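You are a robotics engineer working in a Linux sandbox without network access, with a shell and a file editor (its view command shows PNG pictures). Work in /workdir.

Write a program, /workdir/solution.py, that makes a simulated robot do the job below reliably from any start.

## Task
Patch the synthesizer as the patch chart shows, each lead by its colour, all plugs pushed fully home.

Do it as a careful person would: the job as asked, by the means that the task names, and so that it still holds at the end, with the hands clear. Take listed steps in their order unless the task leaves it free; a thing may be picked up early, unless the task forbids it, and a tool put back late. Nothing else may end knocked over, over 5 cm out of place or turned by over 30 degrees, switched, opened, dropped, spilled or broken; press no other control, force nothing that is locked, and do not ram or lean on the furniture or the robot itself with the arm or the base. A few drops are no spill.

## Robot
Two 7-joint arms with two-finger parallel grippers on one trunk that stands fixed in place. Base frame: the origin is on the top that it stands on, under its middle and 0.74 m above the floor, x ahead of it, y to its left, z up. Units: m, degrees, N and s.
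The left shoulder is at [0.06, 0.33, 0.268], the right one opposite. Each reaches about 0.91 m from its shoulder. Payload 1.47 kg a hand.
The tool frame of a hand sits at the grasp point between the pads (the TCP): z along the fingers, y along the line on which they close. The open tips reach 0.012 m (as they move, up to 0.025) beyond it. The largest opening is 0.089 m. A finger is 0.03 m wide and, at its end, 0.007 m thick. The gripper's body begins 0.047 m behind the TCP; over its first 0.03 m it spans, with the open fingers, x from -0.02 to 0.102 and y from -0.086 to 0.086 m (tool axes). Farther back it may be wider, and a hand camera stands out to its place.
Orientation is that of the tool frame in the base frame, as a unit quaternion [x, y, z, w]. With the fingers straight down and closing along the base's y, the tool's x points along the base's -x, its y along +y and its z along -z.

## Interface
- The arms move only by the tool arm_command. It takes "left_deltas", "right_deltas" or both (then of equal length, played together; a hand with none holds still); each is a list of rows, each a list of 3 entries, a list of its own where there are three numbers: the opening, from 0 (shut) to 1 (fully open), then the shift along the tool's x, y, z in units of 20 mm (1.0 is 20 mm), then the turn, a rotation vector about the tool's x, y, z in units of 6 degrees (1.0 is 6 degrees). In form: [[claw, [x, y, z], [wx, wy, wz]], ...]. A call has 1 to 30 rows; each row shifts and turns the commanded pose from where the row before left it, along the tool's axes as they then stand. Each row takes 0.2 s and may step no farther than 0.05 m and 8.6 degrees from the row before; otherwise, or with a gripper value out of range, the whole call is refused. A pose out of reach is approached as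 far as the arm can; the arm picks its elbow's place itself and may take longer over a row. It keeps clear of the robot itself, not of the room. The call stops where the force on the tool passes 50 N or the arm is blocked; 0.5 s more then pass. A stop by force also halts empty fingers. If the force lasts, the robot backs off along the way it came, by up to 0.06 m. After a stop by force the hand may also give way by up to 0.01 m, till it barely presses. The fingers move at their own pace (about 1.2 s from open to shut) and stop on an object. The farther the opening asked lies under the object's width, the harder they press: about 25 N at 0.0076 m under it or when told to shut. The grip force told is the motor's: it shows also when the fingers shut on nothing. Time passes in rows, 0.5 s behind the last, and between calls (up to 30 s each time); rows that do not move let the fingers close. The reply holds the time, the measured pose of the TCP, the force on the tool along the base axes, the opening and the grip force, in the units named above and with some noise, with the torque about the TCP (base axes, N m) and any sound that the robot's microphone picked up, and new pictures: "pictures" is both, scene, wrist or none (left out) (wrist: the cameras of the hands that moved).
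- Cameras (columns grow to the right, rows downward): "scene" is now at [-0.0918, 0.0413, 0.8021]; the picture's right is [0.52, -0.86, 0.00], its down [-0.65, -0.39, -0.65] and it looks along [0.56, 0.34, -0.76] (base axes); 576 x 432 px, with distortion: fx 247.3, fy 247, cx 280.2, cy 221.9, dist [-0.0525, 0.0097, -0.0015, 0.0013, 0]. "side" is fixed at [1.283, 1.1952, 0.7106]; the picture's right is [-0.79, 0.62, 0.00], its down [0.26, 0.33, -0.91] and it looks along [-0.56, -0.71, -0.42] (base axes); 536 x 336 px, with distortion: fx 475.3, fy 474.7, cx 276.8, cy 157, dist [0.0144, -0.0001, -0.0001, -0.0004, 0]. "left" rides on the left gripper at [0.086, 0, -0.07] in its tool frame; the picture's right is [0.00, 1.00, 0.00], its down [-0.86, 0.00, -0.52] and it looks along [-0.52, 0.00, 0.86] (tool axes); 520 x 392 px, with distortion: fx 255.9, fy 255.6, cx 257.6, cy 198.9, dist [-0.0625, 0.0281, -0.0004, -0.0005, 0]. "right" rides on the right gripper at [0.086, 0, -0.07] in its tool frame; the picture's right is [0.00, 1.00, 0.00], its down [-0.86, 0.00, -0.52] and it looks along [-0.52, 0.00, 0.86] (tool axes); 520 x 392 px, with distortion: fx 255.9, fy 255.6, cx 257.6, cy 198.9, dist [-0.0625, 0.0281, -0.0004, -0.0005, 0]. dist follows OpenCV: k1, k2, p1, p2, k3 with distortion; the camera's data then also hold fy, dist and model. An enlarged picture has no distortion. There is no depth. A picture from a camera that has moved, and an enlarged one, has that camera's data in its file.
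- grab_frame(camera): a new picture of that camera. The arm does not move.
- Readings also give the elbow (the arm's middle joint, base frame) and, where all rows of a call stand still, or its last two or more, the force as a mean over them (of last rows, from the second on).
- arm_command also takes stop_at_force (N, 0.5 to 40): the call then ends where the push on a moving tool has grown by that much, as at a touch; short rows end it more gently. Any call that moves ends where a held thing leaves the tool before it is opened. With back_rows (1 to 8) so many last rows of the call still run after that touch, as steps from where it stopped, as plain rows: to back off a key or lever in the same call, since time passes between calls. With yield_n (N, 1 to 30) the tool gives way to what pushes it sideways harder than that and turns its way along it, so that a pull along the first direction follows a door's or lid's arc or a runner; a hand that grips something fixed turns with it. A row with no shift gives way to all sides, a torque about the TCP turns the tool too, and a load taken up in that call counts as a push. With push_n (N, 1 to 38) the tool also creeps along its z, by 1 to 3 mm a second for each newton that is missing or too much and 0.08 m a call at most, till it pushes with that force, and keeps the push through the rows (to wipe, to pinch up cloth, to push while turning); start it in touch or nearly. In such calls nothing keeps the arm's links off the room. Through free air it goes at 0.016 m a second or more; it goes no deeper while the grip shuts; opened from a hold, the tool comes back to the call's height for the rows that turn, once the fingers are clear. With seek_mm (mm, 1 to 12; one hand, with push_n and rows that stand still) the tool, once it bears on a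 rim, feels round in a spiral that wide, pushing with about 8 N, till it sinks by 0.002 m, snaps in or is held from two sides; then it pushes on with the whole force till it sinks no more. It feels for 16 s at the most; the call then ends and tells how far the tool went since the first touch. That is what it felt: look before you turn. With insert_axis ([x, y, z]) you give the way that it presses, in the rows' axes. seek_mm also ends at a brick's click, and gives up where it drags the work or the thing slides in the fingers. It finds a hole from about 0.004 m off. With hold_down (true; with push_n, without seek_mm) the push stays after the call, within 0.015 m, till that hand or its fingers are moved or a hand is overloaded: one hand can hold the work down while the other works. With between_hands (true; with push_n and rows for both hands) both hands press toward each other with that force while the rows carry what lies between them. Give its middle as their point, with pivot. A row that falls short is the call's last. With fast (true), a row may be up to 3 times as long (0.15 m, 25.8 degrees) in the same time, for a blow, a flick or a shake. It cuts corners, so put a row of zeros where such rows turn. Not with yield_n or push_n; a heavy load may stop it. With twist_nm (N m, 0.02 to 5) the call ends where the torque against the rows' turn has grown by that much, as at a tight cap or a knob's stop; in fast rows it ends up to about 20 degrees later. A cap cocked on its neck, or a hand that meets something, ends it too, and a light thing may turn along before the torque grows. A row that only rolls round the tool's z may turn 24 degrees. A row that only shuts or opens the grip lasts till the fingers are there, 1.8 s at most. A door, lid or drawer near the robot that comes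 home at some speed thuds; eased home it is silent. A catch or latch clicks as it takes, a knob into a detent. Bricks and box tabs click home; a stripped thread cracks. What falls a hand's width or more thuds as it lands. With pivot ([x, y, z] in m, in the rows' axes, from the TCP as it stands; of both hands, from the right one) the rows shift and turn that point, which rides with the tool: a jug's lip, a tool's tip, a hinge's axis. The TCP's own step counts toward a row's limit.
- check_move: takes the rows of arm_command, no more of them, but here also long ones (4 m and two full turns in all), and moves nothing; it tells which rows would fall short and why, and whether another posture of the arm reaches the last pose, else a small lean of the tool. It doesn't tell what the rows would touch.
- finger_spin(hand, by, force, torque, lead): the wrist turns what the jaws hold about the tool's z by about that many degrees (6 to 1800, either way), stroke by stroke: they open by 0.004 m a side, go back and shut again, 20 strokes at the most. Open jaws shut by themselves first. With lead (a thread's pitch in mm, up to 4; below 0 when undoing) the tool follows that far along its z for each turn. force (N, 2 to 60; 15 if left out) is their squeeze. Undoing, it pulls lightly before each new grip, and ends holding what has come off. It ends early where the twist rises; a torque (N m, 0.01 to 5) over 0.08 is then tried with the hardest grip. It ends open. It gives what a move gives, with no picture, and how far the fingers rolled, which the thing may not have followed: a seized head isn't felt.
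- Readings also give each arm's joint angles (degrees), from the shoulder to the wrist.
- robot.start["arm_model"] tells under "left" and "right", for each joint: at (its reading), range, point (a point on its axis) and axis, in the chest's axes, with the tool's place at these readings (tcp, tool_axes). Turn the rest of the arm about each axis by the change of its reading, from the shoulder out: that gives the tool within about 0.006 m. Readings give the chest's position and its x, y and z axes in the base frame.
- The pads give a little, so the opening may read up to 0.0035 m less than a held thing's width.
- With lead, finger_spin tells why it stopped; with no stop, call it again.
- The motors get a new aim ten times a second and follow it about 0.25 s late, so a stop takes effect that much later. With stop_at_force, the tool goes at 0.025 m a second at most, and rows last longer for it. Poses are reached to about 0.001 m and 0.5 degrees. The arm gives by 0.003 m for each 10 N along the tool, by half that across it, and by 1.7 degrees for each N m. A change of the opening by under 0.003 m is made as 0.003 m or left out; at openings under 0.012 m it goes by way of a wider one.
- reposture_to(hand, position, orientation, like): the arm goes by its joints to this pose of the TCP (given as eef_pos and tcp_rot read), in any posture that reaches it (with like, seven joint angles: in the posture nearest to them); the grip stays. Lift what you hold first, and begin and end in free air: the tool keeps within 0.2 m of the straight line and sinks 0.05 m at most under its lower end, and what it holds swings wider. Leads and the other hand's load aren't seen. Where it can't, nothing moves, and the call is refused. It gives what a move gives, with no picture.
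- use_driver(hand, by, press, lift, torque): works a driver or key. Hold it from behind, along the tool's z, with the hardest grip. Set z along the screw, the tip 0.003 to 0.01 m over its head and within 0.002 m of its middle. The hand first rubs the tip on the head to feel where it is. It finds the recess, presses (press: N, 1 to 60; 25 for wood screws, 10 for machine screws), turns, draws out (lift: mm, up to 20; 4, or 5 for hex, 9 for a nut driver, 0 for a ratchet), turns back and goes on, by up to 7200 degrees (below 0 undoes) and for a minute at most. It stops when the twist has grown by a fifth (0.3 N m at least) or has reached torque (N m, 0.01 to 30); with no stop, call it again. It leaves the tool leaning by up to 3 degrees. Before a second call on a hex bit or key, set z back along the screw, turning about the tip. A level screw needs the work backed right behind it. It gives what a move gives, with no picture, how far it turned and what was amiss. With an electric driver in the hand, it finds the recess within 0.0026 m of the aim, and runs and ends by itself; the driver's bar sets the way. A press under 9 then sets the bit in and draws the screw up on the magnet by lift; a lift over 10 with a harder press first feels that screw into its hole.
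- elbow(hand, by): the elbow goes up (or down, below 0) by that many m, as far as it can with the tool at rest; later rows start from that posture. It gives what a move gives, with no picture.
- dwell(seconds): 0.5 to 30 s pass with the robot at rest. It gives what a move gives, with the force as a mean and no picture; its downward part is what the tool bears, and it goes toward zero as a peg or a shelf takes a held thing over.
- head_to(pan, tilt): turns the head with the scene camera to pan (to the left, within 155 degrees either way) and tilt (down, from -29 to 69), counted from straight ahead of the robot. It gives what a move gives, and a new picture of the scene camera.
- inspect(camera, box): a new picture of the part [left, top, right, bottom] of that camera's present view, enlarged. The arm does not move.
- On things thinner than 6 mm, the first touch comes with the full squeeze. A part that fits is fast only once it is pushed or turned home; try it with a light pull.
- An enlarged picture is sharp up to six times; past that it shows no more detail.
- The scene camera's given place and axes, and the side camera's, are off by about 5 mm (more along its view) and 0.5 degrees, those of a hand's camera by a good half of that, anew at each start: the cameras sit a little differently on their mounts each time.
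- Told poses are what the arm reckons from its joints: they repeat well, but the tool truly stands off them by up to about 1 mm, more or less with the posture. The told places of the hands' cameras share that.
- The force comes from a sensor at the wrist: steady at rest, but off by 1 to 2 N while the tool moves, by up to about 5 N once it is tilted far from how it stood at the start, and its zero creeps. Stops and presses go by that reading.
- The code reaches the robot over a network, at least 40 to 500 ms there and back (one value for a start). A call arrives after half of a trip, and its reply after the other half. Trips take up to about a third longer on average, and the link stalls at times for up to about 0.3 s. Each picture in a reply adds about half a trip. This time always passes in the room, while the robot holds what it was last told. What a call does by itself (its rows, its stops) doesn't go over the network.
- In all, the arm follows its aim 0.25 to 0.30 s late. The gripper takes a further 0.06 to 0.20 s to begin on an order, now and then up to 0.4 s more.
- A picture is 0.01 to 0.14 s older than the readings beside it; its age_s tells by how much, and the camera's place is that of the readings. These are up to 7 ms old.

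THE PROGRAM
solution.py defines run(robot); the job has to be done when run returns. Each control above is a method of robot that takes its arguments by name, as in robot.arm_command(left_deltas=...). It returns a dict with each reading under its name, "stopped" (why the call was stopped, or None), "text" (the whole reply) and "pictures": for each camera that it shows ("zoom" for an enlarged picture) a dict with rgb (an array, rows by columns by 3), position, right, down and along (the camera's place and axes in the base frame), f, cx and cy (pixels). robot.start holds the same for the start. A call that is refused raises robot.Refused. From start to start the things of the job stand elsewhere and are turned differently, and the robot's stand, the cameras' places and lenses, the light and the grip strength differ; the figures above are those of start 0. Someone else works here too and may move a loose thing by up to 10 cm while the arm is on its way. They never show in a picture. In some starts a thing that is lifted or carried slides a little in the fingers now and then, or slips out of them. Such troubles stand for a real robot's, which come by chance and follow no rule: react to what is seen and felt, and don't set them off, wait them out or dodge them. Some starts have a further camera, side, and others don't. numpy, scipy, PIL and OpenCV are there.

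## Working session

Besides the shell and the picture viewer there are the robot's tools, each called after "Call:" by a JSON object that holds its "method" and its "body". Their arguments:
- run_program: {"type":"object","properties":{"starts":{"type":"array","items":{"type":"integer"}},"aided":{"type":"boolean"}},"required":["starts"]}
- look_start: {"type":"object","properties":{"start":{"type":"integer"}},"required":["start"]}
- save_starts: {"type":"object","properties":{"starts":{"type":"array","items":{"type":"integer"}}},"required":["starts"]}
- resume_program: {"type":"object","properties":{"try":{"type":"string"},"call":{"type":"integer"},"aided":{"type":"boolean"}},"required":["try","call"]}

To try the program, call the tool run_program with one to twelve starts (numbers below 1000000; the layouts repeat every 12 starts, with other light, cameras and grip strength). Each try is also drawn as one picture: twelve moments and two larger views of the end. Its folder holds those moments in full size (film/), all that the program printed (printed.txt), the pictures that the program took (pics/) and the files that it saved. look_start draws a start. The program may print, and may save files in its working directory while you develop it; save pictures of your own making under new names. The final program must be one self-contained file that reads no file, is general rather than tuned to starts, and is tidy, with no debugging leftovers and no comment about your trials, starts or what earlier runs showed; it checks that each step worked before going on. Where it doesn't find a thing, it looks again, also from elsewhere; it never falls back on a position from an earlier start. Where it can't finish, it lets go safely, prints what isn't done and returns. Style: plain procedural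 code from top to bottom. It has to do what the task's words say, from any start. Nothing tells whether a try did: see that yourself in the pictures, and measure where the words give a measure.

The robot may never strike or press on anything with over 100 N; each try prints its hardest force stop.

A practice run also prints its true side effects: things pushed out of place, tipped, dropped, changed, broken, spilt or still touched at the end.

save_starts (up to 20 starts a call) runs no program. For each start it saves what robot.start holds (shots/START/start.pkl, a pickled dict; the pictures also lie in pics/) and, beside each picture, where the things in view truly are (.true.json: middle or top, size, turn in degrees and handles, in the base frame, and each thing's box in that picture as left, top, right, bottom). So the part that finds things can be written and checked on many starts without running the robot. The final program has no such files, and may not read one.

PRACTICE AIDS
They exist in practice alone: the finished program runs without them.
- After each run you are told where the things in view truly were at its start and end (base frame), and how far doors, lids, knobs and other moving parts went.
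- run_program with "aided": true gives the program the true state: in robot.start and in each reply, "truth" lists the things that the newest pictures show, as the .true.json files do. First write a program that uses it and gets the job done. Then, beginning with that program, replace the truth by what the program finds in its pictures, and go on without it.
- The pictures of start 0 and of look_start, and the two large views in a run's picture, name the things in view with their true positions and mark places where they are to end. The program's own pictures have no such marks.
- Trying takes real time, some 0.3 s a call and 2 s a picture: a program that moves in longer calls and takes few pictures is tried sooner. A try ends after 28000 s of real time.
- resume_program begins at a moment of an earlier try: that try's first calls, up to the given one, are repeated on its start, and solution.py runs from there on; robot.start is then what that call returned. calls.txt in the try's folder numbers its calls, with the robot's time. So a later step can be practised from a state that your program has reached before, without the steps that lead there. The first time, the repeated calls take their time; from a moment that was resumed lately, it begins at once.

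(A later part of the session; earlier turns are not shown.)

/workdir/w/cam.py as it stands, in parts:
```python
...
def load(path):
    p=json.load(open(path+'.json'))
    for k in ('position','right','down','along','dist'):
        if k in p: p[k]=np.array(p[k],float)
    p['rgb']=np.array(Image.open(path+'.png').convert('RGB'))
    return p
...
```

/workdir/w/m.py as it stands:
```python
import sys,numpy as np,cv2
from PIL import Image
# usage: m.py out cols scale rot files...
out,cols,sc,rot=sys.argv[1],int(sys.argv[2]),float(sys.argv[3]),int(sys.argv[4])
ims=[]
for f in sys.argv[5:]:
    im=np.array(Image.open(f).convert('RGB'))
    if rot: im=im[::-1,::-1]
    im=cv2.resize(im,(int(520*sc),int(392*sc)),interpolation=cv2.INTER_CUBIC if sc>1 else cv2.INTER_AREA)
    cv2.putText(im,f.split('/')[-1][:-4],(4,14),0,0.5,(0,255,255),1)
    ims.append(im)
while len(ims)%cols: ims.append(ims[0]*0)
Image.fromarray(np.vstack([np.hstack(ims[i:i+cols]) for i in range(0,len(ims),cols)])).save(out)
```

Call:
{"method": "run_program", "body": {"starts": [0,12,24], "aided": true}}

```text
start 0: the program crashed; ended at 22 s after 18 calls; force stops 0; side effects: synth green lead a is still touched; picture: runs/008_start0/film.png
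truly, at the start (base frame, m): red patch lead middle [0.441, 0.655, 0.003]; red patch plug middle [0.497, 0.558, 0.007], turned -8.0 degrees; red patch plug middle [0.464, 0.545, 0.007], turned -150.0 degrees; yellow patch lead middle [0.617, -0.027, 0.015]; yellow patch plug middle [0.638, -0.137, 0.019], turned -7.0 degrees; yellow patch plug middle [0.602, -0.138, 0.019], turned -167.0 degrees; blue patch lead middle [0.612, 0.293, 0.015]; blue patch plug middle [0.632, 0.183, 0.019], turned -14.0 degrees; blue patch plug middle [0.596, 0.182, 0.019], turned -145.0 degrees; green patch lead middle [0.536, 0.292, 0.015]; green patch plug middle [0.557, 0.181, 0.019], turned -13.0 degrees; green patch plug middle [0.521, 0.18, 0.019], turned -160.0 degrees; orange patch lead middle [0.2, 0.58, 0.003]; orange patch plug middle [0.239, 0.475, 0.007], turned 2.0 degrees; orange patch plug middle [0.204, 0.468, 0.007], turned -157.0 degrees; purple patch lead middle [0.542, -0.028, 0.015]
truly, at the end (base frame, m): red patch lead middle [0.441, 0.655, 0.003]; red patch plug middle [0.497, 0.558, 0.007], turned -8.0 degrees; red patch plug middle [0.464, 0.545, 0.007], turned -150.0 degrees; yellow patch lead middle [0.617, -0.027, 0.015]; yellow patch plug middle [0.638, -0.137, 0.019], turned -7.0 degrees; yellow patch plug middle [0.602, -0.138, 0.019], turned -168.0 degrees; blue patch lead middle [0.612, 0.293, 0.015]; blue patch plug middle [0.632, 0.183, 0.019], turned -14.0 degrees; blue patch plug middle [0.596, 0.182, 0.019], turned -146.0 degrees; green patch lead middle [0.557, 0.266, 0.147]; green patch plug middle [0.557, 0.181, 0.26], turned -40.0 degrees; green patch plug middle [0.514, 0.175, 0.027], turned -15.0 degrees; orange patch lead middle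 [0.2, 0.58, 0.003]; orange patch plug middle [0.239, 0.475, 0.007], turned 2.0 degrees; orange patch plug middle [0.204, 0.468, 0.007], turned -157.0 degrees; purple patch lead middle [0.542, -0.028, 0.015]
rr [-12.1   0.3   5.7] [ 0.01 -0.16 -9.22] None [144.4, -105.4, -25.8, 112.9, -77.3, 154.5, -175.2] [-0.1, 0.4, 0.1] 0.0269 4.4
jgo [  45.    15.5  -32.2  113.6   10.2   53.6 -262.3] [33.0, 48.0, -36.7, 67.6, -152.2, -72.6, -92.3] 9.8 [0.5571, 0.1973, 0.1498] None
go left [0.557 0.197 0.039] err [-0.2 -1.   1.4] [ 0.24  0.08 -0.  ] None [32.0, 55.4, -33.1, 73.1, -149.0, -60.7, -94.9] [-0.1, 0.0, 0.3] 0.0269 11.1
12.6 [0.5566, 0.1972, 0.0403] [0.707, 0.708, -0.001, -0.001] [-0.4, -0.1, 0.1] [0.01, -0.05, 0.0] 0.0141 24.7 None ['the left upper arm leant on something, up to 31 N', 'hardest press of base, trunk or arm so far: 32 N']
go left [0.557 0.197 0.1  ] err [-0.1 -0.2 -1.2] [ 0.32  0.16 -0.  ] None [32.8, 51.2, -35.2, 70.8, -150.9, -67.0, -93.5] [0.3, 0.0, -0.1] 0.0141 13.7
   T [('green patch lead', None, None), ('green patch plug', None, None), ('green patch plug', None, None)]
go left [0.557 0.197 0.18 ] err [-0.4 -0.3 -0.1] [0.   0.   0.32] None [32.6, 47.3, -37.3, 63.7, -152.8, -77.1, -91.8] [0.0, 0.2, -0.7] 0.0141 15.6
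   T [('green patch lead', None, None), ('green patch plug', None, None), ('green patch plug', None, None)]
go left [0.557 0.197 0.28 ] err [-0.2  0.2  1. ] [-0.32 -0.16 -0.16] None [22.6, 49.2, -26.0, 38.2, -160.4, -95.0, -83.1] [-0.6, 0.2, 0.1] 0.0141 17.8
   T [('green patch lead', None, None), ('green patch plug', None, None), ('green patch plug', None, None)]
   T [('green patch lead', None, None), ('green patch plug', None, None), ('green patch plug', None, None)]
Traceback (most recent call last):
  File "solution.py", line 98, in run
    jgo(robot,a,'left',[0.55,0.045,0.28],down(0),45); look([0.6,0.045,0.2])
    ~~~^^^^^^^^^^^^^^^^^^^^^^^^^^^^^^^^^^^^^^^^^^^^^
  File "solution.py", line 78, in jgo
    r=S['r']=robot.reposture_to(hand=hand,position=[float(v) for v in p],orientation=list(Rot.from_matrix(R).as_quat()),like=list(q))
             ~~~~~~~~~~~~~~~~~~^^^^^^^^^^^^^^^^^^^^^^^^^^^^^^^^^^^^^^^^^^^^^^^^^^^^^^^^^^^^^^^^^^^^^^^^^^^^^^^^^^^^^^^^^^^^^^^^^^^^^^
Refused: -1039.193113500869 is not a number from -1000 to 1000

start 12: the program crashed; ended at 22 s after 18 calls; force stops 0; side effects: synth green lead a is still touched; picture: runs/008_start12/film.png
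truly, at the start (base frame, m): red patch lead middle [0.441, 0.655, 0.003]; red patch plug middle [0.497, 0.558, 0.007], turned -8.0 degrees; red patch plug middle [0.464, 0.545, 0.007], turned -150.0 degrees; yellow patch lead middle [0.617, -0.027, 0.015]; yellow patch plug middle [0.638, -0.137, 0.019], turned -7.0 degrees; yellow patch plug middle [0.602, -0.138, 0.019], turned -167.0 degrees; blue patch lead middle [0.612, 0.293, 0.015]; blue patch plug middle [0.632, 0.183, 0.019], turned -14.0 degrees; blue patch plug middle [0.596, 0.182, 0.019], turned -145.0 degrees; green patch lead middle [0.536, 0.292, 0.015]; green patch plug middle [0.557, 0.181, 0.019], turned -13.0 degrees; green patch plug middle [0.521, 0.18, 0.019], turned -160.0 degrees; orange patch lead middle [0.2, 0.58, 0.003]; orange patch plug middle [0.239, 0.475, 0.007], turned 2.0 degrees; orange patch plug middle [0.204, 0.468, 0.007], turned -157.0 degrees; purple patch lead middle [0.542, -0.028, 0.015]
truly, at the end (base frame, m): red patch lead middle [0.441, 0.655, 0.003]; red patch plug middle [0.497, 0.558, 0.007], turned -8.0 degrees; red patch plug middle [0.464, 0.545, 0.007], turned -150.0 degrees; yellow patch lead middle [0.617, -0.027, 0.015]; yellow patch plug middle [0.638, -0.137, 0.019], turned -7.0 degrees; yellow patch plug middle [0.602, -0.138, 0.019], turned -168.0 degrees; blue patch lead middle [0.612, 0.293, 0.015]; blue patch plug middle [0.632, 0.183, 0.019], turned -14.0 degrees; blue patch plug middle [0.596, 0.182, 0.019], turned -146.0 degrees; green patch lead middle [0.557, 0.266, 0.146]; green patch plug middle [0.557, 0.181, 0.259], turned -179.0 degrees; green patch plug middle [0.515, 0.176, 0.026], turned -13.0 degrees; orange patch lead middle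 [0.2, 0.58, 0.003]; orange patch plug middle [0.239, 0.475, 0.007], turned 2.0 degrees; orange patch plug middle [0.204, 0.468, 0.007], turned -157.0 degrees; purple patch lead middle [0.542, -0.028, 0.015]
0.3168, 0.3365, 0.3747]
go left [0.45 0.3  0.3 ] err [-14.4   4.    7.2] [ 0.16  0.01 -8.39] None [145.0, -105.7, -24.6, 112.8, -77.0, 155.7, -175.3] [-0.2, 0.5, -0.2] 0.0269 4.1
jgo [  45.    15.6  -32.1  113.5   10.2   53.6 -262.3] [32.8, 48.4, -36.5, 66.8, -152.4, -73.1, -91.9] 9.5 [0.5569, 0.1966, 0.1498] None
go left [0.557 0.197 0.039] err [ 0.4 -0.3  1.3] [ 0.    0.16 -0.16] None [31.9, 55.2, -33.0, 73.4, -149.2, -60.2, -94.8] [0.0, 0.5, 0.3] 0.0269 10.8
12.3 [0.5577, 0.1966, 0.0404] [0.71, 0.705, 0.002, 0.001] [0.1, 0.2, 0.2] [-0.04, 0.02, 0.01] 0.014 28.1 None ['the left upper arm leant on something, up to 28 N']
go left [0.557 0.197 0.1  ] err [-1.2  1.  -1.4] [ 0.16 -0.16 -0.16] None [32.6, 50.6, -34.9, 71.7, -150.9, -66.5, -93.7] [-0.1, 0.2, -0.4] 0.0136 13.3
   T [('green patch lead', None, None), ('green patch plug', None, None), ('green patch plug', None, None)]
go left [0.557 0.197 0.18 ] err [ 0.6 -0.6  0.1] [ 0.16 -0.16 -0.32] None [32.1, 47.7, -37.1, 62.8, -152.6, -77.6, -91.0] [-0.6, 0.0, -0.6] 0.0136 15.2
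   T [('green patch lead', None, None), ('green patch plug', None, None), ('green patch plug', None, None)]
go left [0.557 0.197 0.28 ] err [ 0.  -0.3  0.3] [-0.16  0.    0.32] None [20.2, 49.3, -18.1, 36.8, -166.4, -95.0, -80.8] [-0.1, -0.4, -0.1] 0.0136 17.6
   T [('green patch lead', None, None), ('green patch plug', None, None), ('green patch plug', None, None)]
   T [('green patch lead', None, None), ('green patch plug', None, None), ('green patch plug', None, None)]
Traceback (most recent call last):
  File "solution.py", line 98, in run
    jgo(robot,a,'left',[0.55,0.045,0.28],down(0),45); look([0.6,0.045,0.2])
    ~~~^^^^^^^^^^^^^^^^^^^^^^^^^^^^^^^^^^^^^^^^^^^^^
  File "solution.py", line 78, in jgo
    r=S['r']=robot.reposture_to(hand=hand,position=[float(v) for v in p],orientation=list(Rot.from_matrix(R).as_quat()),like=list(q))
             ~~~~~~~~~~~~~~~~~~^^^^^^^^^^^^^^^^^^^^^^^^^^^^^^^^^^^^^^^^^^^^^^^^^^^^^^^^^^^^^^^^^^^^^^^^^^^^^^^^^^^^^^^^^^^^^^^^^^^^^^
Refused: -3581.380978262102 is not a number from -1000 to 1000

start 24: the program crashed; ended at 22 s after 18 calls; force stops 0; side effects: synth green lead a is still touched; picture: runs/008_start24/film.png
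truly, at the start (base frame, m): red patch lead middle [0.441, 0.655, 0.003]; red patch plug middle [0.497, 0.558, 0.007], turned -8.0 degrees; red patch plug middle [0.464, 0.545, 0.007], turned -150.0 degrees; yellow patch lead middle [0.617, -0.027, 0.015]; yellow patch plug middle [0.638, -0.137, 0.019], turned -7.0 degrees; yellow patch plug middle [0.602, -0.138, 0.019], turned -167.0 degrees; blue patch lead middle [0.612, 0.293, 0.015]; blue patch plug middle [0.632, 0.183, 0.019], turned -14.0 degrees; blue patch plug middle [0.596, 0.182, 0.019], turned -145.0 degrees; green patch lead middle [0.536, 0.292, 0.015]; green patch plug middle [0.557, 0.181, 0.019], turned -13.0 degrees; green patch plug middle [0.521, 0.18, 0.019], turned -160.0 degrees; orange patch lead middle [0.2, 0.58, 0.003]; orange patch plug middle [0.239, 0.475, 0.007], turned 2.0 degrees; orange patch plug middle [0.204, 0.468, 0.007], turned -157.0 degrees; purple patch lead middle [0.542, -0.028, 0.015]
truly, at the end (base frame, m): red patch lead middle [0.441, 0.655, 0.003]; red patch plug middle [0.497, 0.558, 0.007], turned -8.0 degrees; red patch plug middle [0.464, 0.545, 0.007], turned -150.0 degrees; yellow patch lead middle [0.617, -0.027, 0.015]; yellow patch plug middle [0.638, -0.137, 0.019], turned -7.0 degrees; yellow patch plug middle [0.602, -0.138, 0.019], turned -168.0 degrees; blue patch lead middle [0.612, 0.293, 0.015]; blue patch plug middle [0.632, 0.183, 0.019], turned -14.0 degrees; blue patch plug middle [0.596, 0.182, 0.019], turned -146.0 degrees; green patch lead middle [0.557, 0.266, 0.146]; green patch plug middle [0.557, 0.182, 0.259], turned -179.0 degrees; green patch plug middle [0.514, 0.175, 0.026], turned -14.0 degrees; orange patch lead middle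 [0.2, 0.58, 0.003]; orange patch plug middle [0.239, 0.475, 0.007], turned 2.0 degrees; orange patch plug middle [0.204, 0.468, 0.007], turned -157.0 degrees; purple patch lead middle [0.542, -0.028, 0.015]
-27.3, 96.0, -142.9] 1.2 [0.3455, 0.3086, 0.3398]
go left [0.45 0.3  0.3 ] err [-12.4   1.5   5.1] [ 0.07  0.09 -9.28] None [144.0, -105.3, -26.1, 113.1, -77.2, 154.3, -175.1] [-0.2, 0.1, 0.1] 0.0264 4.9
jgo [  45.    15.5  -32.1  113.6   10.2   53.6 -262.3] [32.6, 48.3, -36.1, 66.8, -152.7, -73.0, -91.8] 11.1 [0.5571, 0.1971, 0.1501] None
go left [0.557 0.197 0.039] err [ 0.1 -1.4  0.9] [ 0.  0. -0.] None [31.8, 55.1, -32.5, 73.3, -149.4, -60.1, -94.6] [-0.1, 0.5, -0.1] 0.0264 12.4
13.9 [0.5567, 0.196, 0.0398] [0.707, 0.707, 0.001, 0.001] [0.4, 0.0, 0.1] [0.0, 0.05, 0.01] 0.014 27.2 None ['the left upper arm leant on something, up to 29 N']
go left [0.557 0.197 0.1  ] err [-0.6  1.  -1.4] [ 0.  0. -0.] None [32.6, 50.5, -34.7, 71.6, -151.4, -66.3, -93.5] [0.3, 0.2, -0.6] 0.014 14.9
   T [('green patch lead', None, None), ('green patch plug', None, None), ('green patch plug', None, None)]
go left [0.557 0.197 0.18 ] err [0.5 0.3 1.1] [ 0.    0.   -0.08] None [32.2, 47.4, -36.9, 63.2, -153.1, -77.3, -91.0] [0.2, 0.4, -0.8] 0.014 16.6
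   T [('green patch lead', None, None), ('green patch plug', None, None), ('green patch plug', None, None)]
go left [0.557 0.197 0.28 ] err [ 0.5 -0.1 -0.2] [-0.16  0.    0.16] None [17.6, 49.1, -8.9, 36.2, -173.3, -94.8, -77.9] [0.0, 0.2, -1.2] 0.014 18.7
   T [('green patch lead', None, None), ('green patch plug', None, None), ('green patch plug', None, None)]
   T [('green patch lead', None, None), ('green patch plug', None, None), ('green patch plug', None, None)]
Traceback (most recent call last):
  File "solution.py", line 98, in run
    jgo(robot,a,'left',[0.55,0.045,0.28],down(0),45); look([0.6,0.045,0.2])
    ~~~^^^^^^^^^^^^^^^^^^^^^^^^^^^^^^^^^^^^^^^^^^^^^
  File "solution.py", line 78, in jgo
    r=S['r']=robot.reposture_to(hand=hand,position=[float(v) for v in p],orientation=list(Rot.from_matrix(R).as_quat()),like=list(q))
             ~~~~~~~~~~~~~~~~~~^^^^^^^^^^^^^^^^^^^^^^^^^^^^^^^^^^^^^^^^^^^^^^^^^^^^^^^^^^^^^^^^^^^^^^^^^^^^^^^^^^^^^^^^^^^^^^^^^^^^^^
Refused: 4762.5270569551 is not a number from -1000 to 1000
```

```bash
cd /workdir; ls runs/008_start0/pics; python3 w/m.py w/a.png 2 1.3 0 runs/008_start0/pics/*zoom.png; head -c 900 runs/008_start0/printed.txt
```

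```text
000_left.json
000_left.png
000_right.json
000_right.png
000_scene.json
000_scene.png
000_side.json
000_side.png
008_scene.json
008_scene.png
009_zoom.json
009_zoom.png
011_scene.json
011_scene.png
012_zoom.json
012_zoom.png
014_scene.json
014_scene.png
015_zoom.json
015_zoom.png
017_scene.json
017_scene.png
018_zoom.json
018_zoom.png
[{'name': 'red patch lead', 'centre': [0.441, 0.655, 0.003], 'corners': [[0.403, 0.703, 0.002], [0.452, 0.575, 0.007], [0.486, 0.588, 0.007], [0.433, 0.719, 0.002]], 'top_z': 0.007}, {'name': 'red patch plug', 'centre': [0.497, 0.558, 0.007], 'size': [0.014, 0.014, 0.068], 'yaw': -8.0, 'tilt': 90, 'foot_top_z': [0.0, 0.014]}]
swivel [  65.   -50.9  -35.1  126.6  -26.7   97.6 -142.8] [63.7, -50.1, -34.6, 126.6, -26.0, 97.2, -143.6] 1.3 [0.3475, 0.3061, 0.3539]
go left [0.45 0.3  0.3 ] err [-12.1   0.3   5.7] [ 0.01 -0.16 -9.22] None [144.4, -105.4, -25.8, 112.9, -77.3, 154.5, -175.2] [-0.1, 0.4, 0.1] 0.0269 4.4
jgo [  45.    15.5  -32.2  113.6   10.2   53.6 -262.3] [33.0, 48.0, -36.7, 67.6, -152.2, -72.6, -92.3] 9.8 [0.5571, 0.1973, 0.1498] None
go left [0.557 0.197 0.039] err [-0.2 -1.   1.4] [ 0.24  0.08 -0.  ] None [32.0, 55.4, -33.1, 73.1, -149.0, -60.7, -94.9] [-0.1, 0.0, 0.3] 0.0269
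```

View /workdir/w/a.png

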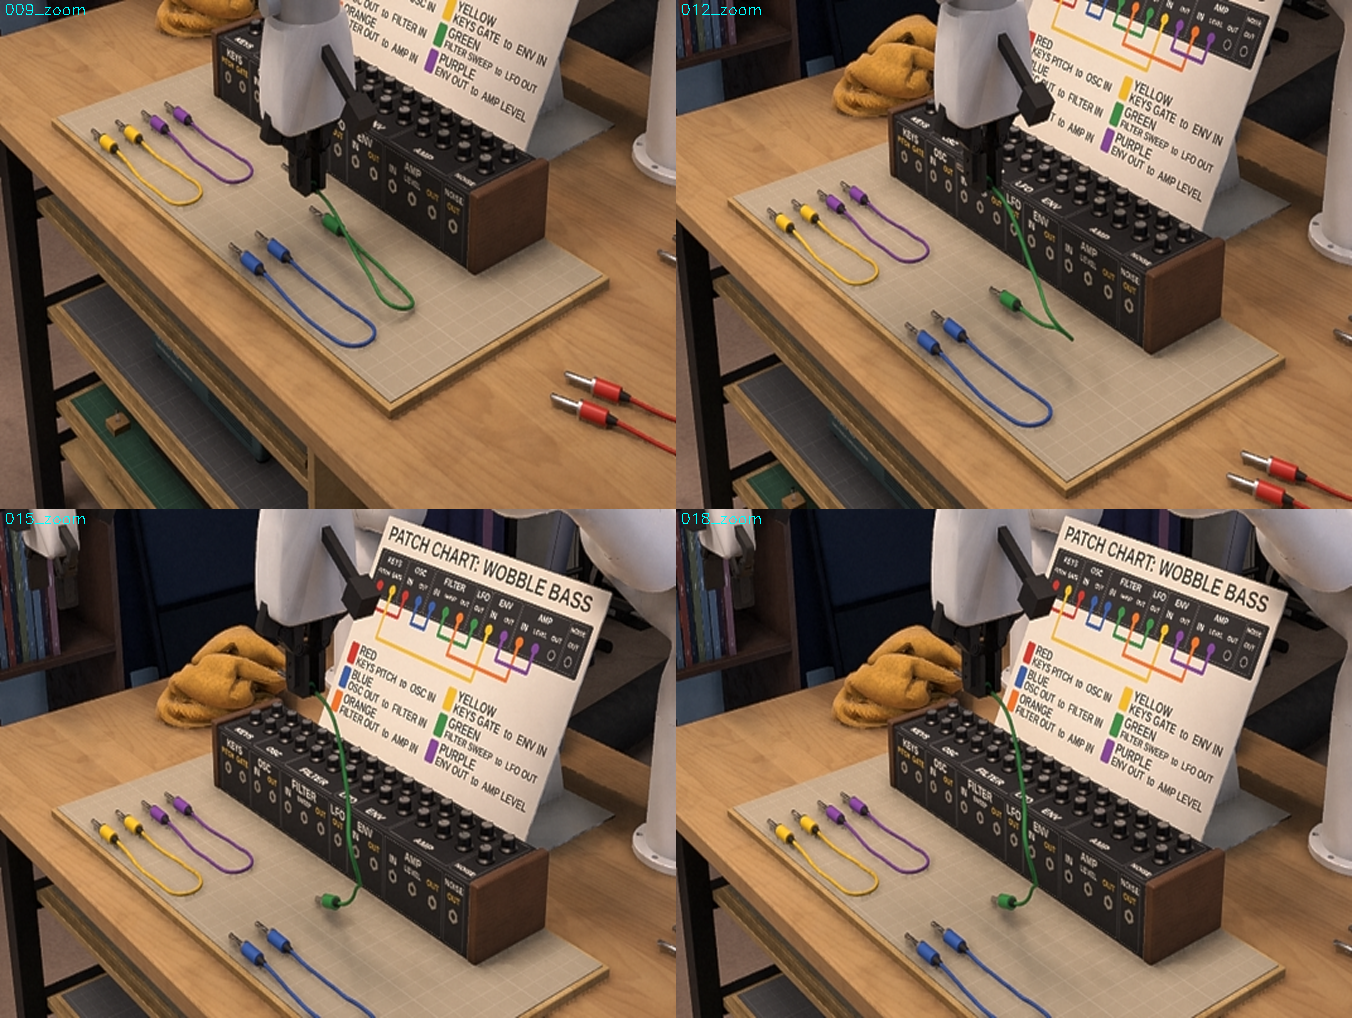

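```bash
cd /workdir; python3 - <<'E'
import pickle,json,numpy as np
for i in range(12):
    s=pickle.load(open(f'shots/{i}/start.pkl','rb'))
    print(i,'L',s['left_eef_pos'],s['left_joint angles'],'\n  R',s['right_eef_pos'],s['right_joint angles'],s['left_tcp_rot'],s['right_tcp_rot'], s['pictures']['scene']['position'],round(s['pictures']['scene']['f']),s['pictures']['scene']['rgb'].shape,s['pictures']['left']['rgb'].shape,round(s['pictures']['left']['f']))
    T={}
    import glob
    for f in glob.glob(f'shots/{i}/pics/*.true.json'):
        d=json.load(open(f)); d=d if isinstance(d,list) else d.get('things',d)
        for t in d:
            if 'plug' in t['name']: T[(t['name'].split()[0],tuple(t['centre']))]=1
    print('    ',sorted(k for k in T if k[0] in('red','orange','green')))
E
```

```text
0 L [0.3475, 0.3062, 0.3537] [84.9, -63.3, -39.8, 124.7, -36.9, 107.9, -128.7] 
  R [0.5204, -0.4978, 0.1797] [2.7, 7.3, -23.5, 117.2, 3.2, 56.2, 157.4] [0.0, 1.0, 0.0, 0.0] [-0.003, 1.0, -0.002, -0.001] [-0.0918  0.0413  0.8021] 247 (432, 576, 3) (392, 520, 3) 256
     [('green', (0.521, 0.18, 0.019)), ('green', (0.557, 0.181, 0.019)), ('orange', (0.204, 0.468, 0.007)), ('orange', (0.239, 0.475, 0.007)), ('red', (0.464, 0.545, 0.007)), ('red', (0.497, 0.558, 0.007))]
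1 L [0.3122, 0.2361, 0.3933] [64.1, -44.7, -24.4, 122.0, -17.2, 99.6, -136.8] 
  R [0.5271, -0.0866, 0.3585] [2.9, 11.6, 28.6, 82.7, -5.6, 87.0, -148.6] [0.0, 1.0, 0.0, 0.0] [0.0, 1.0, 0.0, 0.0] [-0.0914  0.0249  0.7934] 252 (432, 576, 3) (392, 520, 3) 256
     [('green', (0.504, 0.093, 0.019)), ('green', (0.54, 0.096, 0.019)), ('orange', (0.202, 0.361, 0.007)), ('orange', (0.236, 0.371, 0.007)), ('red', (0.414, 0.417, 0.007)), ('red', (0.444, 0.437, 0.007))]
2 L [0.38, 0.2643, 0.3182] [72.7, -45.1, -41.6, 128.0, -28.2, 89.0, -138.9] 
  R [0.3174, -0.0453, 0.3897] [42.5, -17.1, 4.3, 107.8, 1.3, 89.3, -133.3] [0.0, 1.0, 0.001, 0.001] [0.001, 1.0, 0.0, 0.0] [-0.0883  0.0191  0.7947] 280 (432, 576, 3) (392, 520, 3) 256
     [('green', (0.524, 0.059, 0.019)), ('green', (0.56, 0.058, 0.019)), ('orange', (0.195, 0.407, 0.007)), ('orange', (0.23, 0.401, 0.007)), ('red', (0.415, 0.387, 0.007)), ('red', (0.449, 0.399, 0.007))]
3 L [0.3945, 0.3599, 0.2898] [78.7, -63.9, -51.2, 128.7, -45.2, 99.5, -139.3] 
  R [0.4628, -0.0114, 0.3524] [25.9, 7.7, 13.8, 87.5, -1.9, 85.1, -140.2] [0.0, 1.0, 0.0, 0.0] [0.001, 1.0, -0.001, 0.0] [-0.0963  0.0289  0.7859] 271 (432, 576, 3) (392, 520, 3) 256
     [('green', (0.531, 0.184, 0.019)), ('green', (0.567, 0.182, 0.019)), ('orange', (0.242, 0.526, 0.007)), ('orange', (0.276, 0.538, 0.007)), ('red', (0.44, 0.545, 0.007)), ('red', (0.475, 0.553, 0.007))]
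4 L [0.3321, 0.2074, 0.3816] [63.3, -38.5, -24.6, 121.2, -15.2, 94.5, -137.7] 
  R [0.3726, -0.1208, 0.326] [57.4, -21.5, -19.5, 120.8, -7.1, 79.6, -139.5] [0.001, 1.0, 0.001, 0.001] [0.0, 1.0, 0.0, 0.0] [-0.0864  0.0085  0.7946] 302 (432, 576, 3) (392, 520, 3) 256
     [('green', (0.513, 0.011, 0.019)), ('green', (0.549, 0.012, 0.019)), ('orange', (0.308, 0.371, 0.007)), ('orange', (0.341, 0.356, 0.007)), ('red', (0.458, 0.388, 0.007)), ('red', (0.49, 0.372, 0.007))]
5 L [0.4089, 0.4768, 0.3352] [-34.4, -19.8, 9.6, 118.9, 3.3, 80.6, 154.1] 
  R [0.4616, 0.0328, 0.29] [34.5, 12.4, 8.7, 91.4, -1.9, 76.2, -136.6] [-0.001, 1.0, 0.0, 0.0] [0.0, 1.0, 0.0, 0.0] [-0.0926  0.0347  0.7967] 304 (432, 576, 3) (392, 520, 3) 256
     [('green', (0.507, 0.186, 0.019)), ('green', (0.543, 0.185, 0.019)), ('orange', (0.237, 0.519, 0.007)), ('orange', (0.271, 0.531, 0.007)), ('red', (0.439, 0.581, 0.007)), ('red', (0.475, 0.578, 0.007))]
6 L [0.3354, 0.4157, 0.3832] [65.5, -61.4, -38.3, 118.9, -36.0, 111.9, -150.2] 
  R [0.4615, 0.0328, 0.3136] [35.4, 12.6, 7.7, 87.4, -1.7, 80.2, -136.8] [-0.001, 1.0, 0.001, 0.0] [-0.001, 1.0, 0.0, 0.0] [-0.0883  0.0297  0.7991] 240 (432, 576, 3) (392, 520, 3) 256
     [('green', (0.508, 0.196, 0.019)), ('green', (0.543, 0.196, 0.019)), ('orange', (0.258, 0.515, 0.007)), ('orange', (0.293, 0.517, 0.007)), ('red', (0.465, 0.537, 0.007)), ('red', (0.501, 0.542, 0.007))]
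7 L [0.3578, 0.2943, 0.3243] [64.7, -49.1, -37.2, 130.6, -27.1, 91.8, -142.5] 
  R [0.4564, -0.0785, 0.3931] [28.5, -0.4, 3.9, 90.2, -0.1, 90.1, -147.8] [-0.001, 1.0, -0.001, 0.0] [-0.002, 1.0, -0.001, 0.001] [-0.0866  0.0205  0.7972] 328 (432, 576, 3) (392, 520, 3) 256
     [('green', (0.517, 0.069, 0.019)), ('green', (0.553, 0.069, 0.019)), ('orange', (0.314, 0.412, 0.007)), ('orange', (0.349, 0.401, 0.007)), ('red', (0.399, 0.481, 0.007)), ('red', (0.433, 0.479, 0.007))]
8 L [0.3686, 0.3999, 0.3262] [47.2, -46.5, -39.6, 128.1, -27.6, 90.8, -162.8] 
  R [0.4625, 0.0156, 0.3555] [32.4, 11.3, 9.6, 82.2, -1.9, 86.7, -138.1] [-0.001, 1.0, 0.0, 0.0] [0.0, 1.0, 0.0, 0.0] [-0.0868  0.0297  0.801 ] 296 (432, 576, 3) (392, 520, 3) 256
     [('green', (0.5, 0.21, 0.019)), ('green', (0.536, 0.21, 0.019)), ('orange', (0.243, 0.498, 0.007)), ('orange', (0.278, 0.491, 0.007)), ('red', (0.411, 0.566, 0.007)), ('red', (0.444, 0.554, 0.007))]
9 L [0.3393, 0.3148, 0.3483] [39.9, -43.5, -23.3, 129.9, -15.8, 91.1, -157.7] 
  R [0.3187, 0.0324, 0.3692] [49.3, -5.9, 4.9, 100.2, 0.5, 85.8, -126.0] [-0.001, 1.0, 0.0, 0.0] [0.0, 1.0, -0.001, -0.001] [-0.0891  0.0307  0.7987] 294 (432, 576, 3) (392, 520, 3) 256
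     [('green', (0.533, 0.199, 0.019)), ('green', (0.569, 0.197, 0.019)), ('orange', (0.225, 0.495, 0.007)), ('orange', (0.261, 0.493, 0.007)), ('red', (0.454, 0.577, 0.007)), ('red', (0.49, 0.574, 0.007))]
10 L [0.4183, 0.1983, 0.3047] [84.5, -33.3, -50.0, 122.0, -25.2, 81.8, -136.5] 
  R [0.3789, -0.099, 0.3034] [48.0, -16.9, -10.5, 121.6, -3.1, 75.1, -141.3] [-0.001, 1.0, 0.0, 0.0] [0.0, 1.0, 0.0, 0.0] [-0.0867  0.0104  0.7947] 284 (432, 576, 3) (392, 520, 3) 256
     [('green', (0.534, 0.012, 0.019)), ('green', (0.57, 0.011, 0.019)), ('orange', (0.265, 0.284, 0.007)), ('orange', (0.3, 0.275, 0.007)), ('red', (0.427, 0.362, 0.007)), ('red', (0.462, 0.369, 0.007))]
11 L [0.3868, 0.2539, 0.3257] [73.4, -42.3, -41.7, 125.7, -26.7, 88.7, -139.3] 
  R [0.3881, -0.0515, 0.34] [42.9, -9.4, -2.3, 108.7, -0.4, 80.7, -139.4] [0.0, 1.0, 0.001, 0.0] [0.0, 1.0, 0.0, 0.0] [-0.0896  0.0231  0.7946] 264 (432, 576, 3) (392, 520, 3) 256
     [('green', (0.52, 0.073, 0.019)), ('green', (0.556, 0.073, 0.019)), ('orange', (0.241, 0.416, 0.007)), ('orange', (0.272, 0.433, 0.007)), ('red', (0.431, 0.435, 0.007)), ('red', (0.467, 0.434, 0.007))]
```

```bash
cd /workdir; python3 - <<'E'
from PIL import Image
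import numpy as np
a=[np.array(Image.open(f'runs/003_start0/pics/{n}_zoom.png').convert('RGB')) for n in ('016','021')]
print([x.shape for x in a])
a=[(255*(x[::-1,::-1]/255.)**0.6).astype(np.uint8) for x in a]
h=min(x.shape[0] for x in a)
Image.fromarray(np.hstack([x[:h] for x in a])).save('w/a.png')
E
cat runs/003_start0/pics/021_zoom.json
```

```text
[(392, 520, 3), (392, 520, 3)]
{"position": [0.5941, 0.0484, 0.1361], "right": [0.0198, -0.9998, -0.0021], "down": [-0.8568, -0.018, 0.5153], "along": [-0.5152, -0.0084, -0.857], "f": 740.0, "cx": 258.5, "cy": -2.9, "age_s": 0.024}
```

View /workdir/w/a.png

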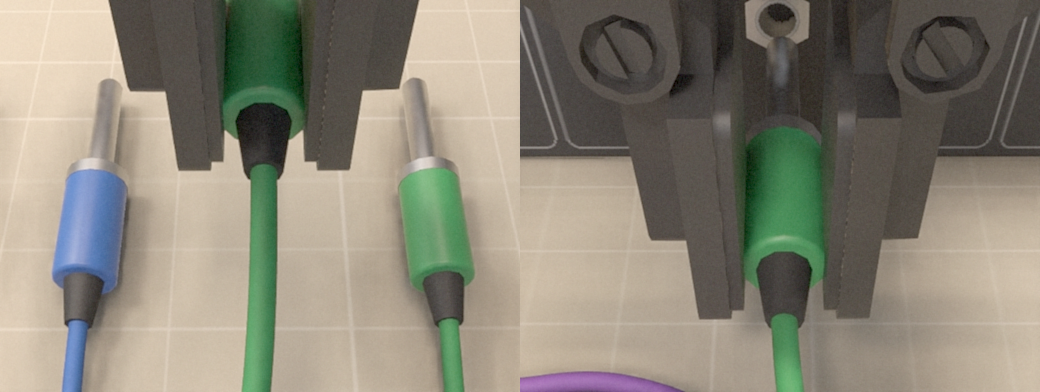

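```bash
mkdir -p /workdir/src; cd /workdir; cat > src/a_head.py <<'E'
"""Patch the synthesizer as its patch chart shows.

A hand camera reads the chart and finds the jacks. Each lead is then taken
plug by plug: one hand sets the plug in its jack and pushes it home while the
other one braces the synthesizer from behind. Lengths are in metres, angles in
degrees and forces in newtons.
"""
import cv2
import numpy as np
from scipy.optimize import least_squares
from scipy.spatial.transform import Rotation

HANDS = ("left", "right")
SIDE = {"left": 1.0, "right": -1.0}
OTHER = {"left": "right", "right": "left"}
UP = np.array([0.0, 0.0, 1.0])
STILL = [0.0, 0.0, 0.0]

# The hand.
FULL_OPENING = 0.089
FINGER_TIP = 0.025

# What is known so far: the last readings, the arms, the chart, the panel and the leads.
S = {}


class Setback(Exception):
    """A step did not work out and has to be tried anew."""


E
cat > src/b_arm.py <<'E'
# ---------------------------------------------------------------- arm geometry

def unit(v):
    return np.asarray(v, float) / np.linalg.norm(v)


def wrap(angle):
    return (angle + 180.0) % 360.0 - 180.0


def heading(v):
    return float(np.degrees(np.arctan2(v[1], v[0])))


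def level(yaw):
    return np.array([np.cos(np.radians(yaw)), np.sin(np.radians(yaw)), 0.0])


def turn(vector):
    """The matrix of a rotation vector given in degrees."""
    return cv2.Rodrigues(np.radians(np.asarray(vector, float)))[0]


def turn_between(start, end):
    """The rotation vector, in degrees and in the axes of start, that leads to end."""
    return Rotation.from_matrix(start.T @ end).as_rotvec(degrees=True)


def tool_down(yaw, tilt=0.0, roll=0.0):
    """Fingers down, the camera's side toward yaw; tilt swings them away from it, roll to its left."""
    return turn([0, 0, yaw]) @ np.diag([1.0, -1.0, -1.0]) @ turn([0, -tilt, 0]) @ turn([roll, 0, 0])


def load_arm(start, hand):
    model = start["arm_model"][hand]
    chest = np.array(start["chest position"])
    return {"at": np.array(model["at"]), "range": np.array(model["range"]),
            "points": np.array(model["point"]) + chest,
            "axes": np.array([unit(a) for a in model["axis"]]),
            "tcp": np.array(model["tcp"]) + chest,
            "tool": Rotation.from_matrix(np.array(model["tool_axes"]).T).as_matrix(),
            "flipped": model["at"][0] < -30.0}


def forward(hand, joints):
    """The tool's place and axes, and a point on and the direction of each joint's axis."""
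    arm = S["arms"][hand]
    R, shift, points, axes = np.eye(3), np.zeros(3), [], []
    for point, axis, angle in zip(arm["points"], arm["axes"], joints - arm["at"]):
        points.append(R @ point + shift)
        axes.append(R @ axis)
        step = turn(axis * angle)
        shift = shift + R @ (point - step @ point)
        R = R @ step
    return R @ arm["tcp"] + shift, R @ arm["tool"], np.array(points), np.array(axes)


def posture_at(hand, p, R, shoulder):
    """Elbow-up joint angles for a pose with the first joint fixed, or None."""
    arm = S["arms"][hand]
    bearing = -SIDE[hand] * heading(p - arm["points"][0])
    joints = np.array([shoulder, 10.0, bearing - shoulder, 105.0, 0.0, 60.0, 0.0])
    _, seed, _, axes = forward(hand, joints)
    joints[6] = wrap(heading(R[:, 0]) - heading(seed[:, 0])) * np.sign(axes[6][2])
    for _ in range(25):
        here, now, points, axes = forward(hand, joints)
        error = np.r_[p - here, 0.3 * Rotation.from_matrix(R @ now.T).as_rotvec()]
        if np.abs(error).max() < 2e-4:
            break
        J = np.vstack([np.cross(axes, here - points).T, 0.3 * axes.T])[:, 1:]
        step = np.degrees(np.linalg.solve(J.T @ J + 1e-4 * np.eye(6), J.T @ error))
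        joints[1:] += step / max(1.0, np.abs(step).max() / 20.0)
    else:
        return None
    if arm["flipped"]:
        joints[:3] = joints[0] - 180.0, -joints[1], joints[2] + 180.0
    joints[6] = wrap(joints[6])
    margin = np.minimum(joints - arm["range"][:, 0], arm["range"][:, 1] - joints)
    return joints if margin.min() > 8.0 and joints[3] > 45.0 else None


def arm_balls(hand, joints):
    """Rows of x, y, z and radius that roughly fill the arm and the hand's body."""
    p, R, points, axes = forward(hand, joints)
    upper, bulge = axes[2], -SIDE[hand] * axes[1]
    balls = [np.r_[points[1] + upper * s, 0.05] for s in (0.06, 0.11, 0.16, 0.22, 0.28)]
    balls += [np.r_[points[1] + bulge * b + upper * s, 0.06]
              for b, s in ((0.09, 0.0), (0.09, 0.05), (0.09, 0.105), (0.045, 0.13))]
    balls += [np.r_[points[3] + (points[5] - points[3]) * s, 0.065] for s in (0, 0.25, 0.5, 0.75, 1)]
    balls += [np.r_[p - R[:, 2] * s, r] for s, r in ((0.085, 0.045), (0.14, 0.045), (0.21, 0.055))]
    balls.append(np.r_[p + R @ [0.086, 0.0, -0.07], 0.025])
    return np.array(balls)


def chart_clearance(hand, joints):
    if "chart" not in S:
        return 1.0
    corner, across, slope = S["chart"]
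    balls = arm_balls(hand, joints)
    gaps = balls[:, :3] - corner
    for side in (across, slope):
        gaps -= np.clip(gaps @ side / (side @ side), 0, 1)[:, None] * side
    return float((np.linalg.norm(gaps, axis=1) - balls[:, 3]).min())


def best_posture(hand, p, R):
    """The posture for a pose that keeps best clear of the chart, and that clearance."""
    best = (-9.0, None, -1.0)
    for shoulder in (50.0, 42.0, 60.0, 35.0, 72.0, 85.0, 100.0):
        joints = posture_at(hand, np.asarray(p, float), R, shoulder)
        if joints is None:
            continue
        clear = chart_clearance(hand, joints)
        if clear > 0.03:
            return joints, clear
        if clear > best[0]:
            best = (clear, joints, clear)
    return best[1:]


E
cat > w/dev.py <<'E'
import sys,pickle,glob,json,numpy as np,cv2
from PIL import Image
np.set_printoptions(precision=4,suppress=True,linewidth=220)
def lib():
    g={}
    for f in sorted(glob.glob('/workdir/src/[a-y]_*.py')): exec(compile(open(f).read(),f,'exec'),g)
    return g
def start(g,i):
    st=pickle.load(open(f'/workdir/shots/{i%12}/start.pkl','rb'))
    g['S']['arms']={h:g['load_arm'](st,h) for h in g['HANDS']}; g['S']['now']=st
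    return st
def load(path):
    path=path[:-4] if path.endswith('.png') else path
    p=json.load(open(path+'.json'))
    for k in ('position','right','down','along','dist'):
        if k in p: p[k]=np.array(p[k],float)
    p['rgb']=np.array(Image.open(path+'.png').convert('RGB'))
    return p
def sheet(ims,cols,out,scale=1.0):
    ims=[cv2.resize(np.ascontiguousarray(i),None,fx=scale,fy=scale,interpolation=cv2.INTER_AREA if scale<1 else cv2.INTER_CUBIC) for i in ims]
    ims=[np.dstack([i]*3) if i.ndim==2 else i for i in ims]
    h=max(i.shape[0] for i in ims); w=max(i.shape[1] for i in ims)
    ims=[np.pad(i,((0,h-i.shape[0]),(0,w-i.shape[1]),(0,0))) for i in ims]
    while len(ims)%cols: ims.append(ims[0]*0)
    Image.fromarray(np.vstack([np.hstack(ims[i:i+cols]) for i in range(0,len(ims),cols)]).astype(np.uint8)).save(out)
E
cat > w/t9.py <<'E'
from dev import *
import time
g=lib(); globals().update(g); start(g,0)
S['chart']=(np.array([0.103,0.217,0.263]),np.array([0.009,-0.42,0]),np.array([0.125,0,-0.263]))
print(arm_balls('left',np.array([45,50,-30,100,10,50,0.]))[5:9],arm_balls('right',np.array([45,50,-30,100,10,50,0.]))[5:9])
print(chart_clearance('left',np.array([33,56.3,-30,70,10,50,0.])),chart_clearance('right',np.array([63.2,72,-30,70,10,50,0.])))
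for h in HANDS:
  s=SIDE[h]
  for p,R in [((0.42,s*0.36,0.28),tool_down(0)),((0.364,s*0.12,0.447),tool_down(0,22)),((0.204,s*0.48,0.027),tool_down(90*s)),((0.2,s*0.37,0.027),tool_down(90*s)),((0.27,s*0.3,0.027),tool_down(90*s)),((0.27,s*0.3,0.4),tool_down(90*s)),((0.2,s*0.4,0.4),tool_down(90*s)),((0.325,-s*0.035,0.08),tool_down(-91*s,-35)),((0.325,-s*0.25,0.08),tool_down(-91*s,-35)),((0.325,s*0.1,0.08),tool_down(-91*s,-35)),((0.56,0,0.4),tool_down(0)),((0.62,0,0.4),tool_down(90)),((0.55,-s*0.1,0.4),tool_down(0)),((0.55,-s*0.1,0.4),tool_down(0,0,-s*25))]:
    t=time.time(); q,c=best_posture(h,p,R); print(h,p,None if q is None else q.round(),round(c,3),round(time.time()-t,3))
print(tool_down(0,0,20)[:,2])
for corner in ([0.137,0.249,0.263],[0.10,0.235,0.263],[0.105,0.205,0.263],[0.165,0.22,0.263]):
  S['chart']=(np.array(corner),np.array([0.0,-0.42,0]),np.array([0.125,0,-0.263]))
  print(corner)
  for x,z,roll in ((0.52,0.068,0),(0.52,0.068,-15),(0.52,0.068,-25),(0.53,0.039,0),(0.57,0.039,0),(0.61,0.039,0),(0.645,0.039,0),(0.56,0.045,-45),(0.55,0.36,0),(0.55,0.36,-30)):
    print(x,z,roll,[ '%4d'%(1000*best_posture('left',(x,y,z),tool_down(0,0,roll))[1]) for y in (0.1,0.05,0,-0.05,-0.1,-0.15,-0.2,-0.25)])
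E
cd w; python3 t9.py
```

```text
[[-0.0037  0.2663  0.2681  0.06  ]
 [-0.0308  0.2933  0.236   0.06  ]
 [-0.0606  0.3231  0.2006  0.06  ]
 [-0.0423  0.3685  0.1845  0.06  ]] [[-0.0037 -0.2665  0.2681  0.06  ]
 [ 0.0233 -0.2394  0.3002  0.06  ]
 [ 0.0531 -0.2096  0.3356  0.06  ]
 [ 0.0985 -0.2279  0.3517  0.06  ]]
0.039564278432405134 -0.0018835567107915313
left (0.42, 0.36, 0.28) [ 100.   49. -126.  128.   38.   87.  -40.] 0.114 0.009
left (0.364, 0.12, 0.447) [ 50.   0. -23.  79.  11. 120.  31.] 0.065 0.001
left (0.204, 0.48, 0.027) None -1.0 0.024
left (0.2, 0.37, 0.027) None -1.0 0.028
left (0.27, 0.3, 0.027) None -1.0 0.017
left (0.27, 0.3, 0.4) [ 100.   72. -153.  122.   31.  123.   38.] 0.092 0.01
left (0.2, 0.4, 0.4) [  72.   74. -160.  127.   24.  124.    2.] 0.079 0.008
left (0.325, -0.035, 0.08) [  50.    5.    2.  144.   83.   21. -117.] 0.065 0.001
left (0.325, -0.25, 0.08) [ 50.  31.  18. 112.  48.   9. -74.] 0.065 0.001
left (0.325, 0.1, 0.08) [  50.  -11.  -19.  161.   70.   28. -123.] 0.064 0.001
left (0.56, 0, 0.4) None -1.0 0.021
left (0.62, 0, 0.4) None -1.0 0.029
left (0.55, -0.1, 0.4) None -1.0 0.029
left (0.55, -0.1, 0.4) [ 50.  28. -26.  59.  34.  83.  27.] 0.065 0.001
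right (0.42, -0.36, 0.28) [ 50. -34. -44. 129. -23.  77.  17.] 0.08 0.001
right (0.364, -0.12, 0.447) [ 50.   0. -23.  79.  11. 120.  31.] 0.08 0.001
right (0.204, -0.48, 0.027) None -1.0 0.024
right (0.2, -0.37, 0.027) None -1.0 0.028
right (0.27, -0.3, 0.027) None -1.0 0.018
right (0.27, -0.3, 0.4) [ 50. -54. -19. 126. -16. 106. 124.] 0.08 0.001
right (0.2, -0.4, 0.4) [ 50. -72. -20. 127. -23. 122. 121.] 0.08 0.002
right (0.325, 0.035, 0.08) [  50.    5.    2.  144.   83.   21. -117.] 0.08 0.002
right (0.325, 0.25, 0.08) [ 50.  31.  18. 112.  48.   9. -74.] 0.065 0.001
right (0.325, -0.1, 0.08) [  50.  -11.  -19.  161.   70.   28. -123.] 0.08 0.001
right (0.56, 0, 0.4) None -1.0 0.021
right (0.62, 0, 0.4) None -1.0 0.029
right (0.55, 0.1, 0.4) None -1.0 0.029
right (0.55, 0.1, 0.4) [ 50.  28. -26.  59.  34.  83.  27.] 0.067 0.001
[ 0.      0.342  -0.9397]
[0.137, 0.249, 0.263]
0.52 0.068 0 ['  87', '  87', '  87', '  87', '  87', '  87', '  84', '-1000']
0.52 0.068 -15 ['  87', '  87', '  87', '  87', '  87', '  87', '  87', '  87']
0.52 0.068 -25 ['  87', '  87', '  87', '  87', '  87', '  87', '  87', '  87']
0.53 0.039 0 ['  87', '  87', '  87', '  87', '  87', '  87', '  73', '-1000']
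0.57 0.039 0 ['  87', '  87', '  87', '  87', '  87', '  85', '-1000', '-1000']
0.61 0.039 0 ['  87', '  87', '  87', '  87', '  87', '-1000', '-1000', '-1000']
0.645 0.039 0 ['  87', '  87', '  87', '  87', '-1000', '-1000', '-1000', '-1000']
0.56 0.045 -45 ['  87', '  87', '  87', '  87', '  87', '  87', '  87', '  87']
0.55 0.36 0 ['  87', '  87', '  87', '-1000', '-1000', '-1000', '-1000', '-1000']
0.55 0.36 -30 ['  78', '  81', '  85', '  87', '  87', '  87', '  87', '-1000']
[0.1, 0.235, 0.263]
0.52 0.068 0 ['  55', '  55', '  55', '  55', '  55', '  55', '  55', '-1000']
0.52 0.068 -15 ['  55', '  55', '  55', '  55', '  55', '  55', '  55', '  55']
0.52 0.068 -25 ['  55', '  55', '  55', '  55', '  55', '  55', '  55', '  55']
0.53 0.039 0 ['  55', '  55', '  55', '  55', '  55', '  55', '  55', '-1000']
0.57 0.039 0 ['  55', '  55', '  55', '  55', '  55', '  55', '-1000', '-1000']
0.61 0.039 0 ['  55', '  55', '  55', '  55', '  55', '-1000', '-1000', '-1000']
0.645 0.039 0 ['  55', '  55', '  55', '  55', '-1000', '-1000', '-1000', '-1000']
0.56 0.045 -45 ['  55', '  55', '  55', '  55', '  55', '  55', '  55', '  55']
0.55 0.36 0 ['  55', '  55', '  55', '-1000', '-1000', '-1000', '-1000', '-1000']
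0.55 0.36 -30 ['  55', '  55', '  55', '  55', '  55', '  55', '  55', '-1000']
[0.105, 0.205, 0.263]
0.52 0.068 0 ['  72', '  72', '  72', '  72', '  72', '  72', '  72', '-1000']
0.52 0.068 -15 ['  72', '  72', '  72', '  72', '  72', '  72', '  72', '  72']
0.52 0.068 -25 ['  72', '  72', '  72', '  72', '  72', '  72', '  72', '  72']
0.53 0.039 0 ['  72', '  72', '  72', '  72', '  72', '  72', '  72', '-1000']
0.57 0.039 0 ['  72', '  72', '  72', '  72', '  72', '  72', '-1000', '-1000']
0.61 0.039 0 ['  72', '  72', '  72', '  72', '  72', '-1000', '-1000', '-1000']
0.645 0.039 0 ['  72', '  72', '  72', '  72', '-1000', '-1000', '-1000', '-1000']
0.56 0.045 -45 ['  72', '  72', '  72', '  72', '  72', '  72', '  72', '  72']
0.55 0.36 0 ['  72', '  72', '  72', '-1000', '-1000', '-1000', '-1000', '-1000']
0.55 0.36 -30 ['  72', '  72', '  72', '  72', '  72', '  72', '  72', '-1000']
[0.165, 0.22, 0.263]
0.52 0.068 0 [' 121', ' 121', ' 121', ' 121', ' 121', ' 105', '  67', '-1000']
0.52 0.068 -15 [' 121', ' 121', ' 121', ' 121', ' 121', ' 121', ' 106', '  72']
0.52 0.068 -25 [' 121', ' 121', ' 121', ' 121', ' 121', ' 121', ' 111', '  90']
0.53 0.039 0 [' 121', ' 121', ' 121', ' 121', ' 116', '  91', '  52', '-1000']
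0.57 0.039 0 [' 121', ' 121', ' 121', ' 117', '  95', '  65', '-1000', '-1000']
0.61 0.039 0 [' 121', ' 121', ' 111', '  93', '  68', '-1000', '-1000', '-1000']
0.645 0.039 0 [' 112', ' 102', '  88', '  68', '-1000', '-1000', '-1000', '-1000']
0.56 0.045 -45 [' 121', ' 121', ' 121', ' 121', ' 120', ' 112', '  96', '  74']
0.55 0.36 0 [' 121', ' 121', ' 121', '-1000', '-1000', '-1000', '-1000', '-1000']
0.55 0.36 -30 [' 117', ' 119', ' 121', ' 121', ' 121', ' 121', ' 121', '-1000']
```

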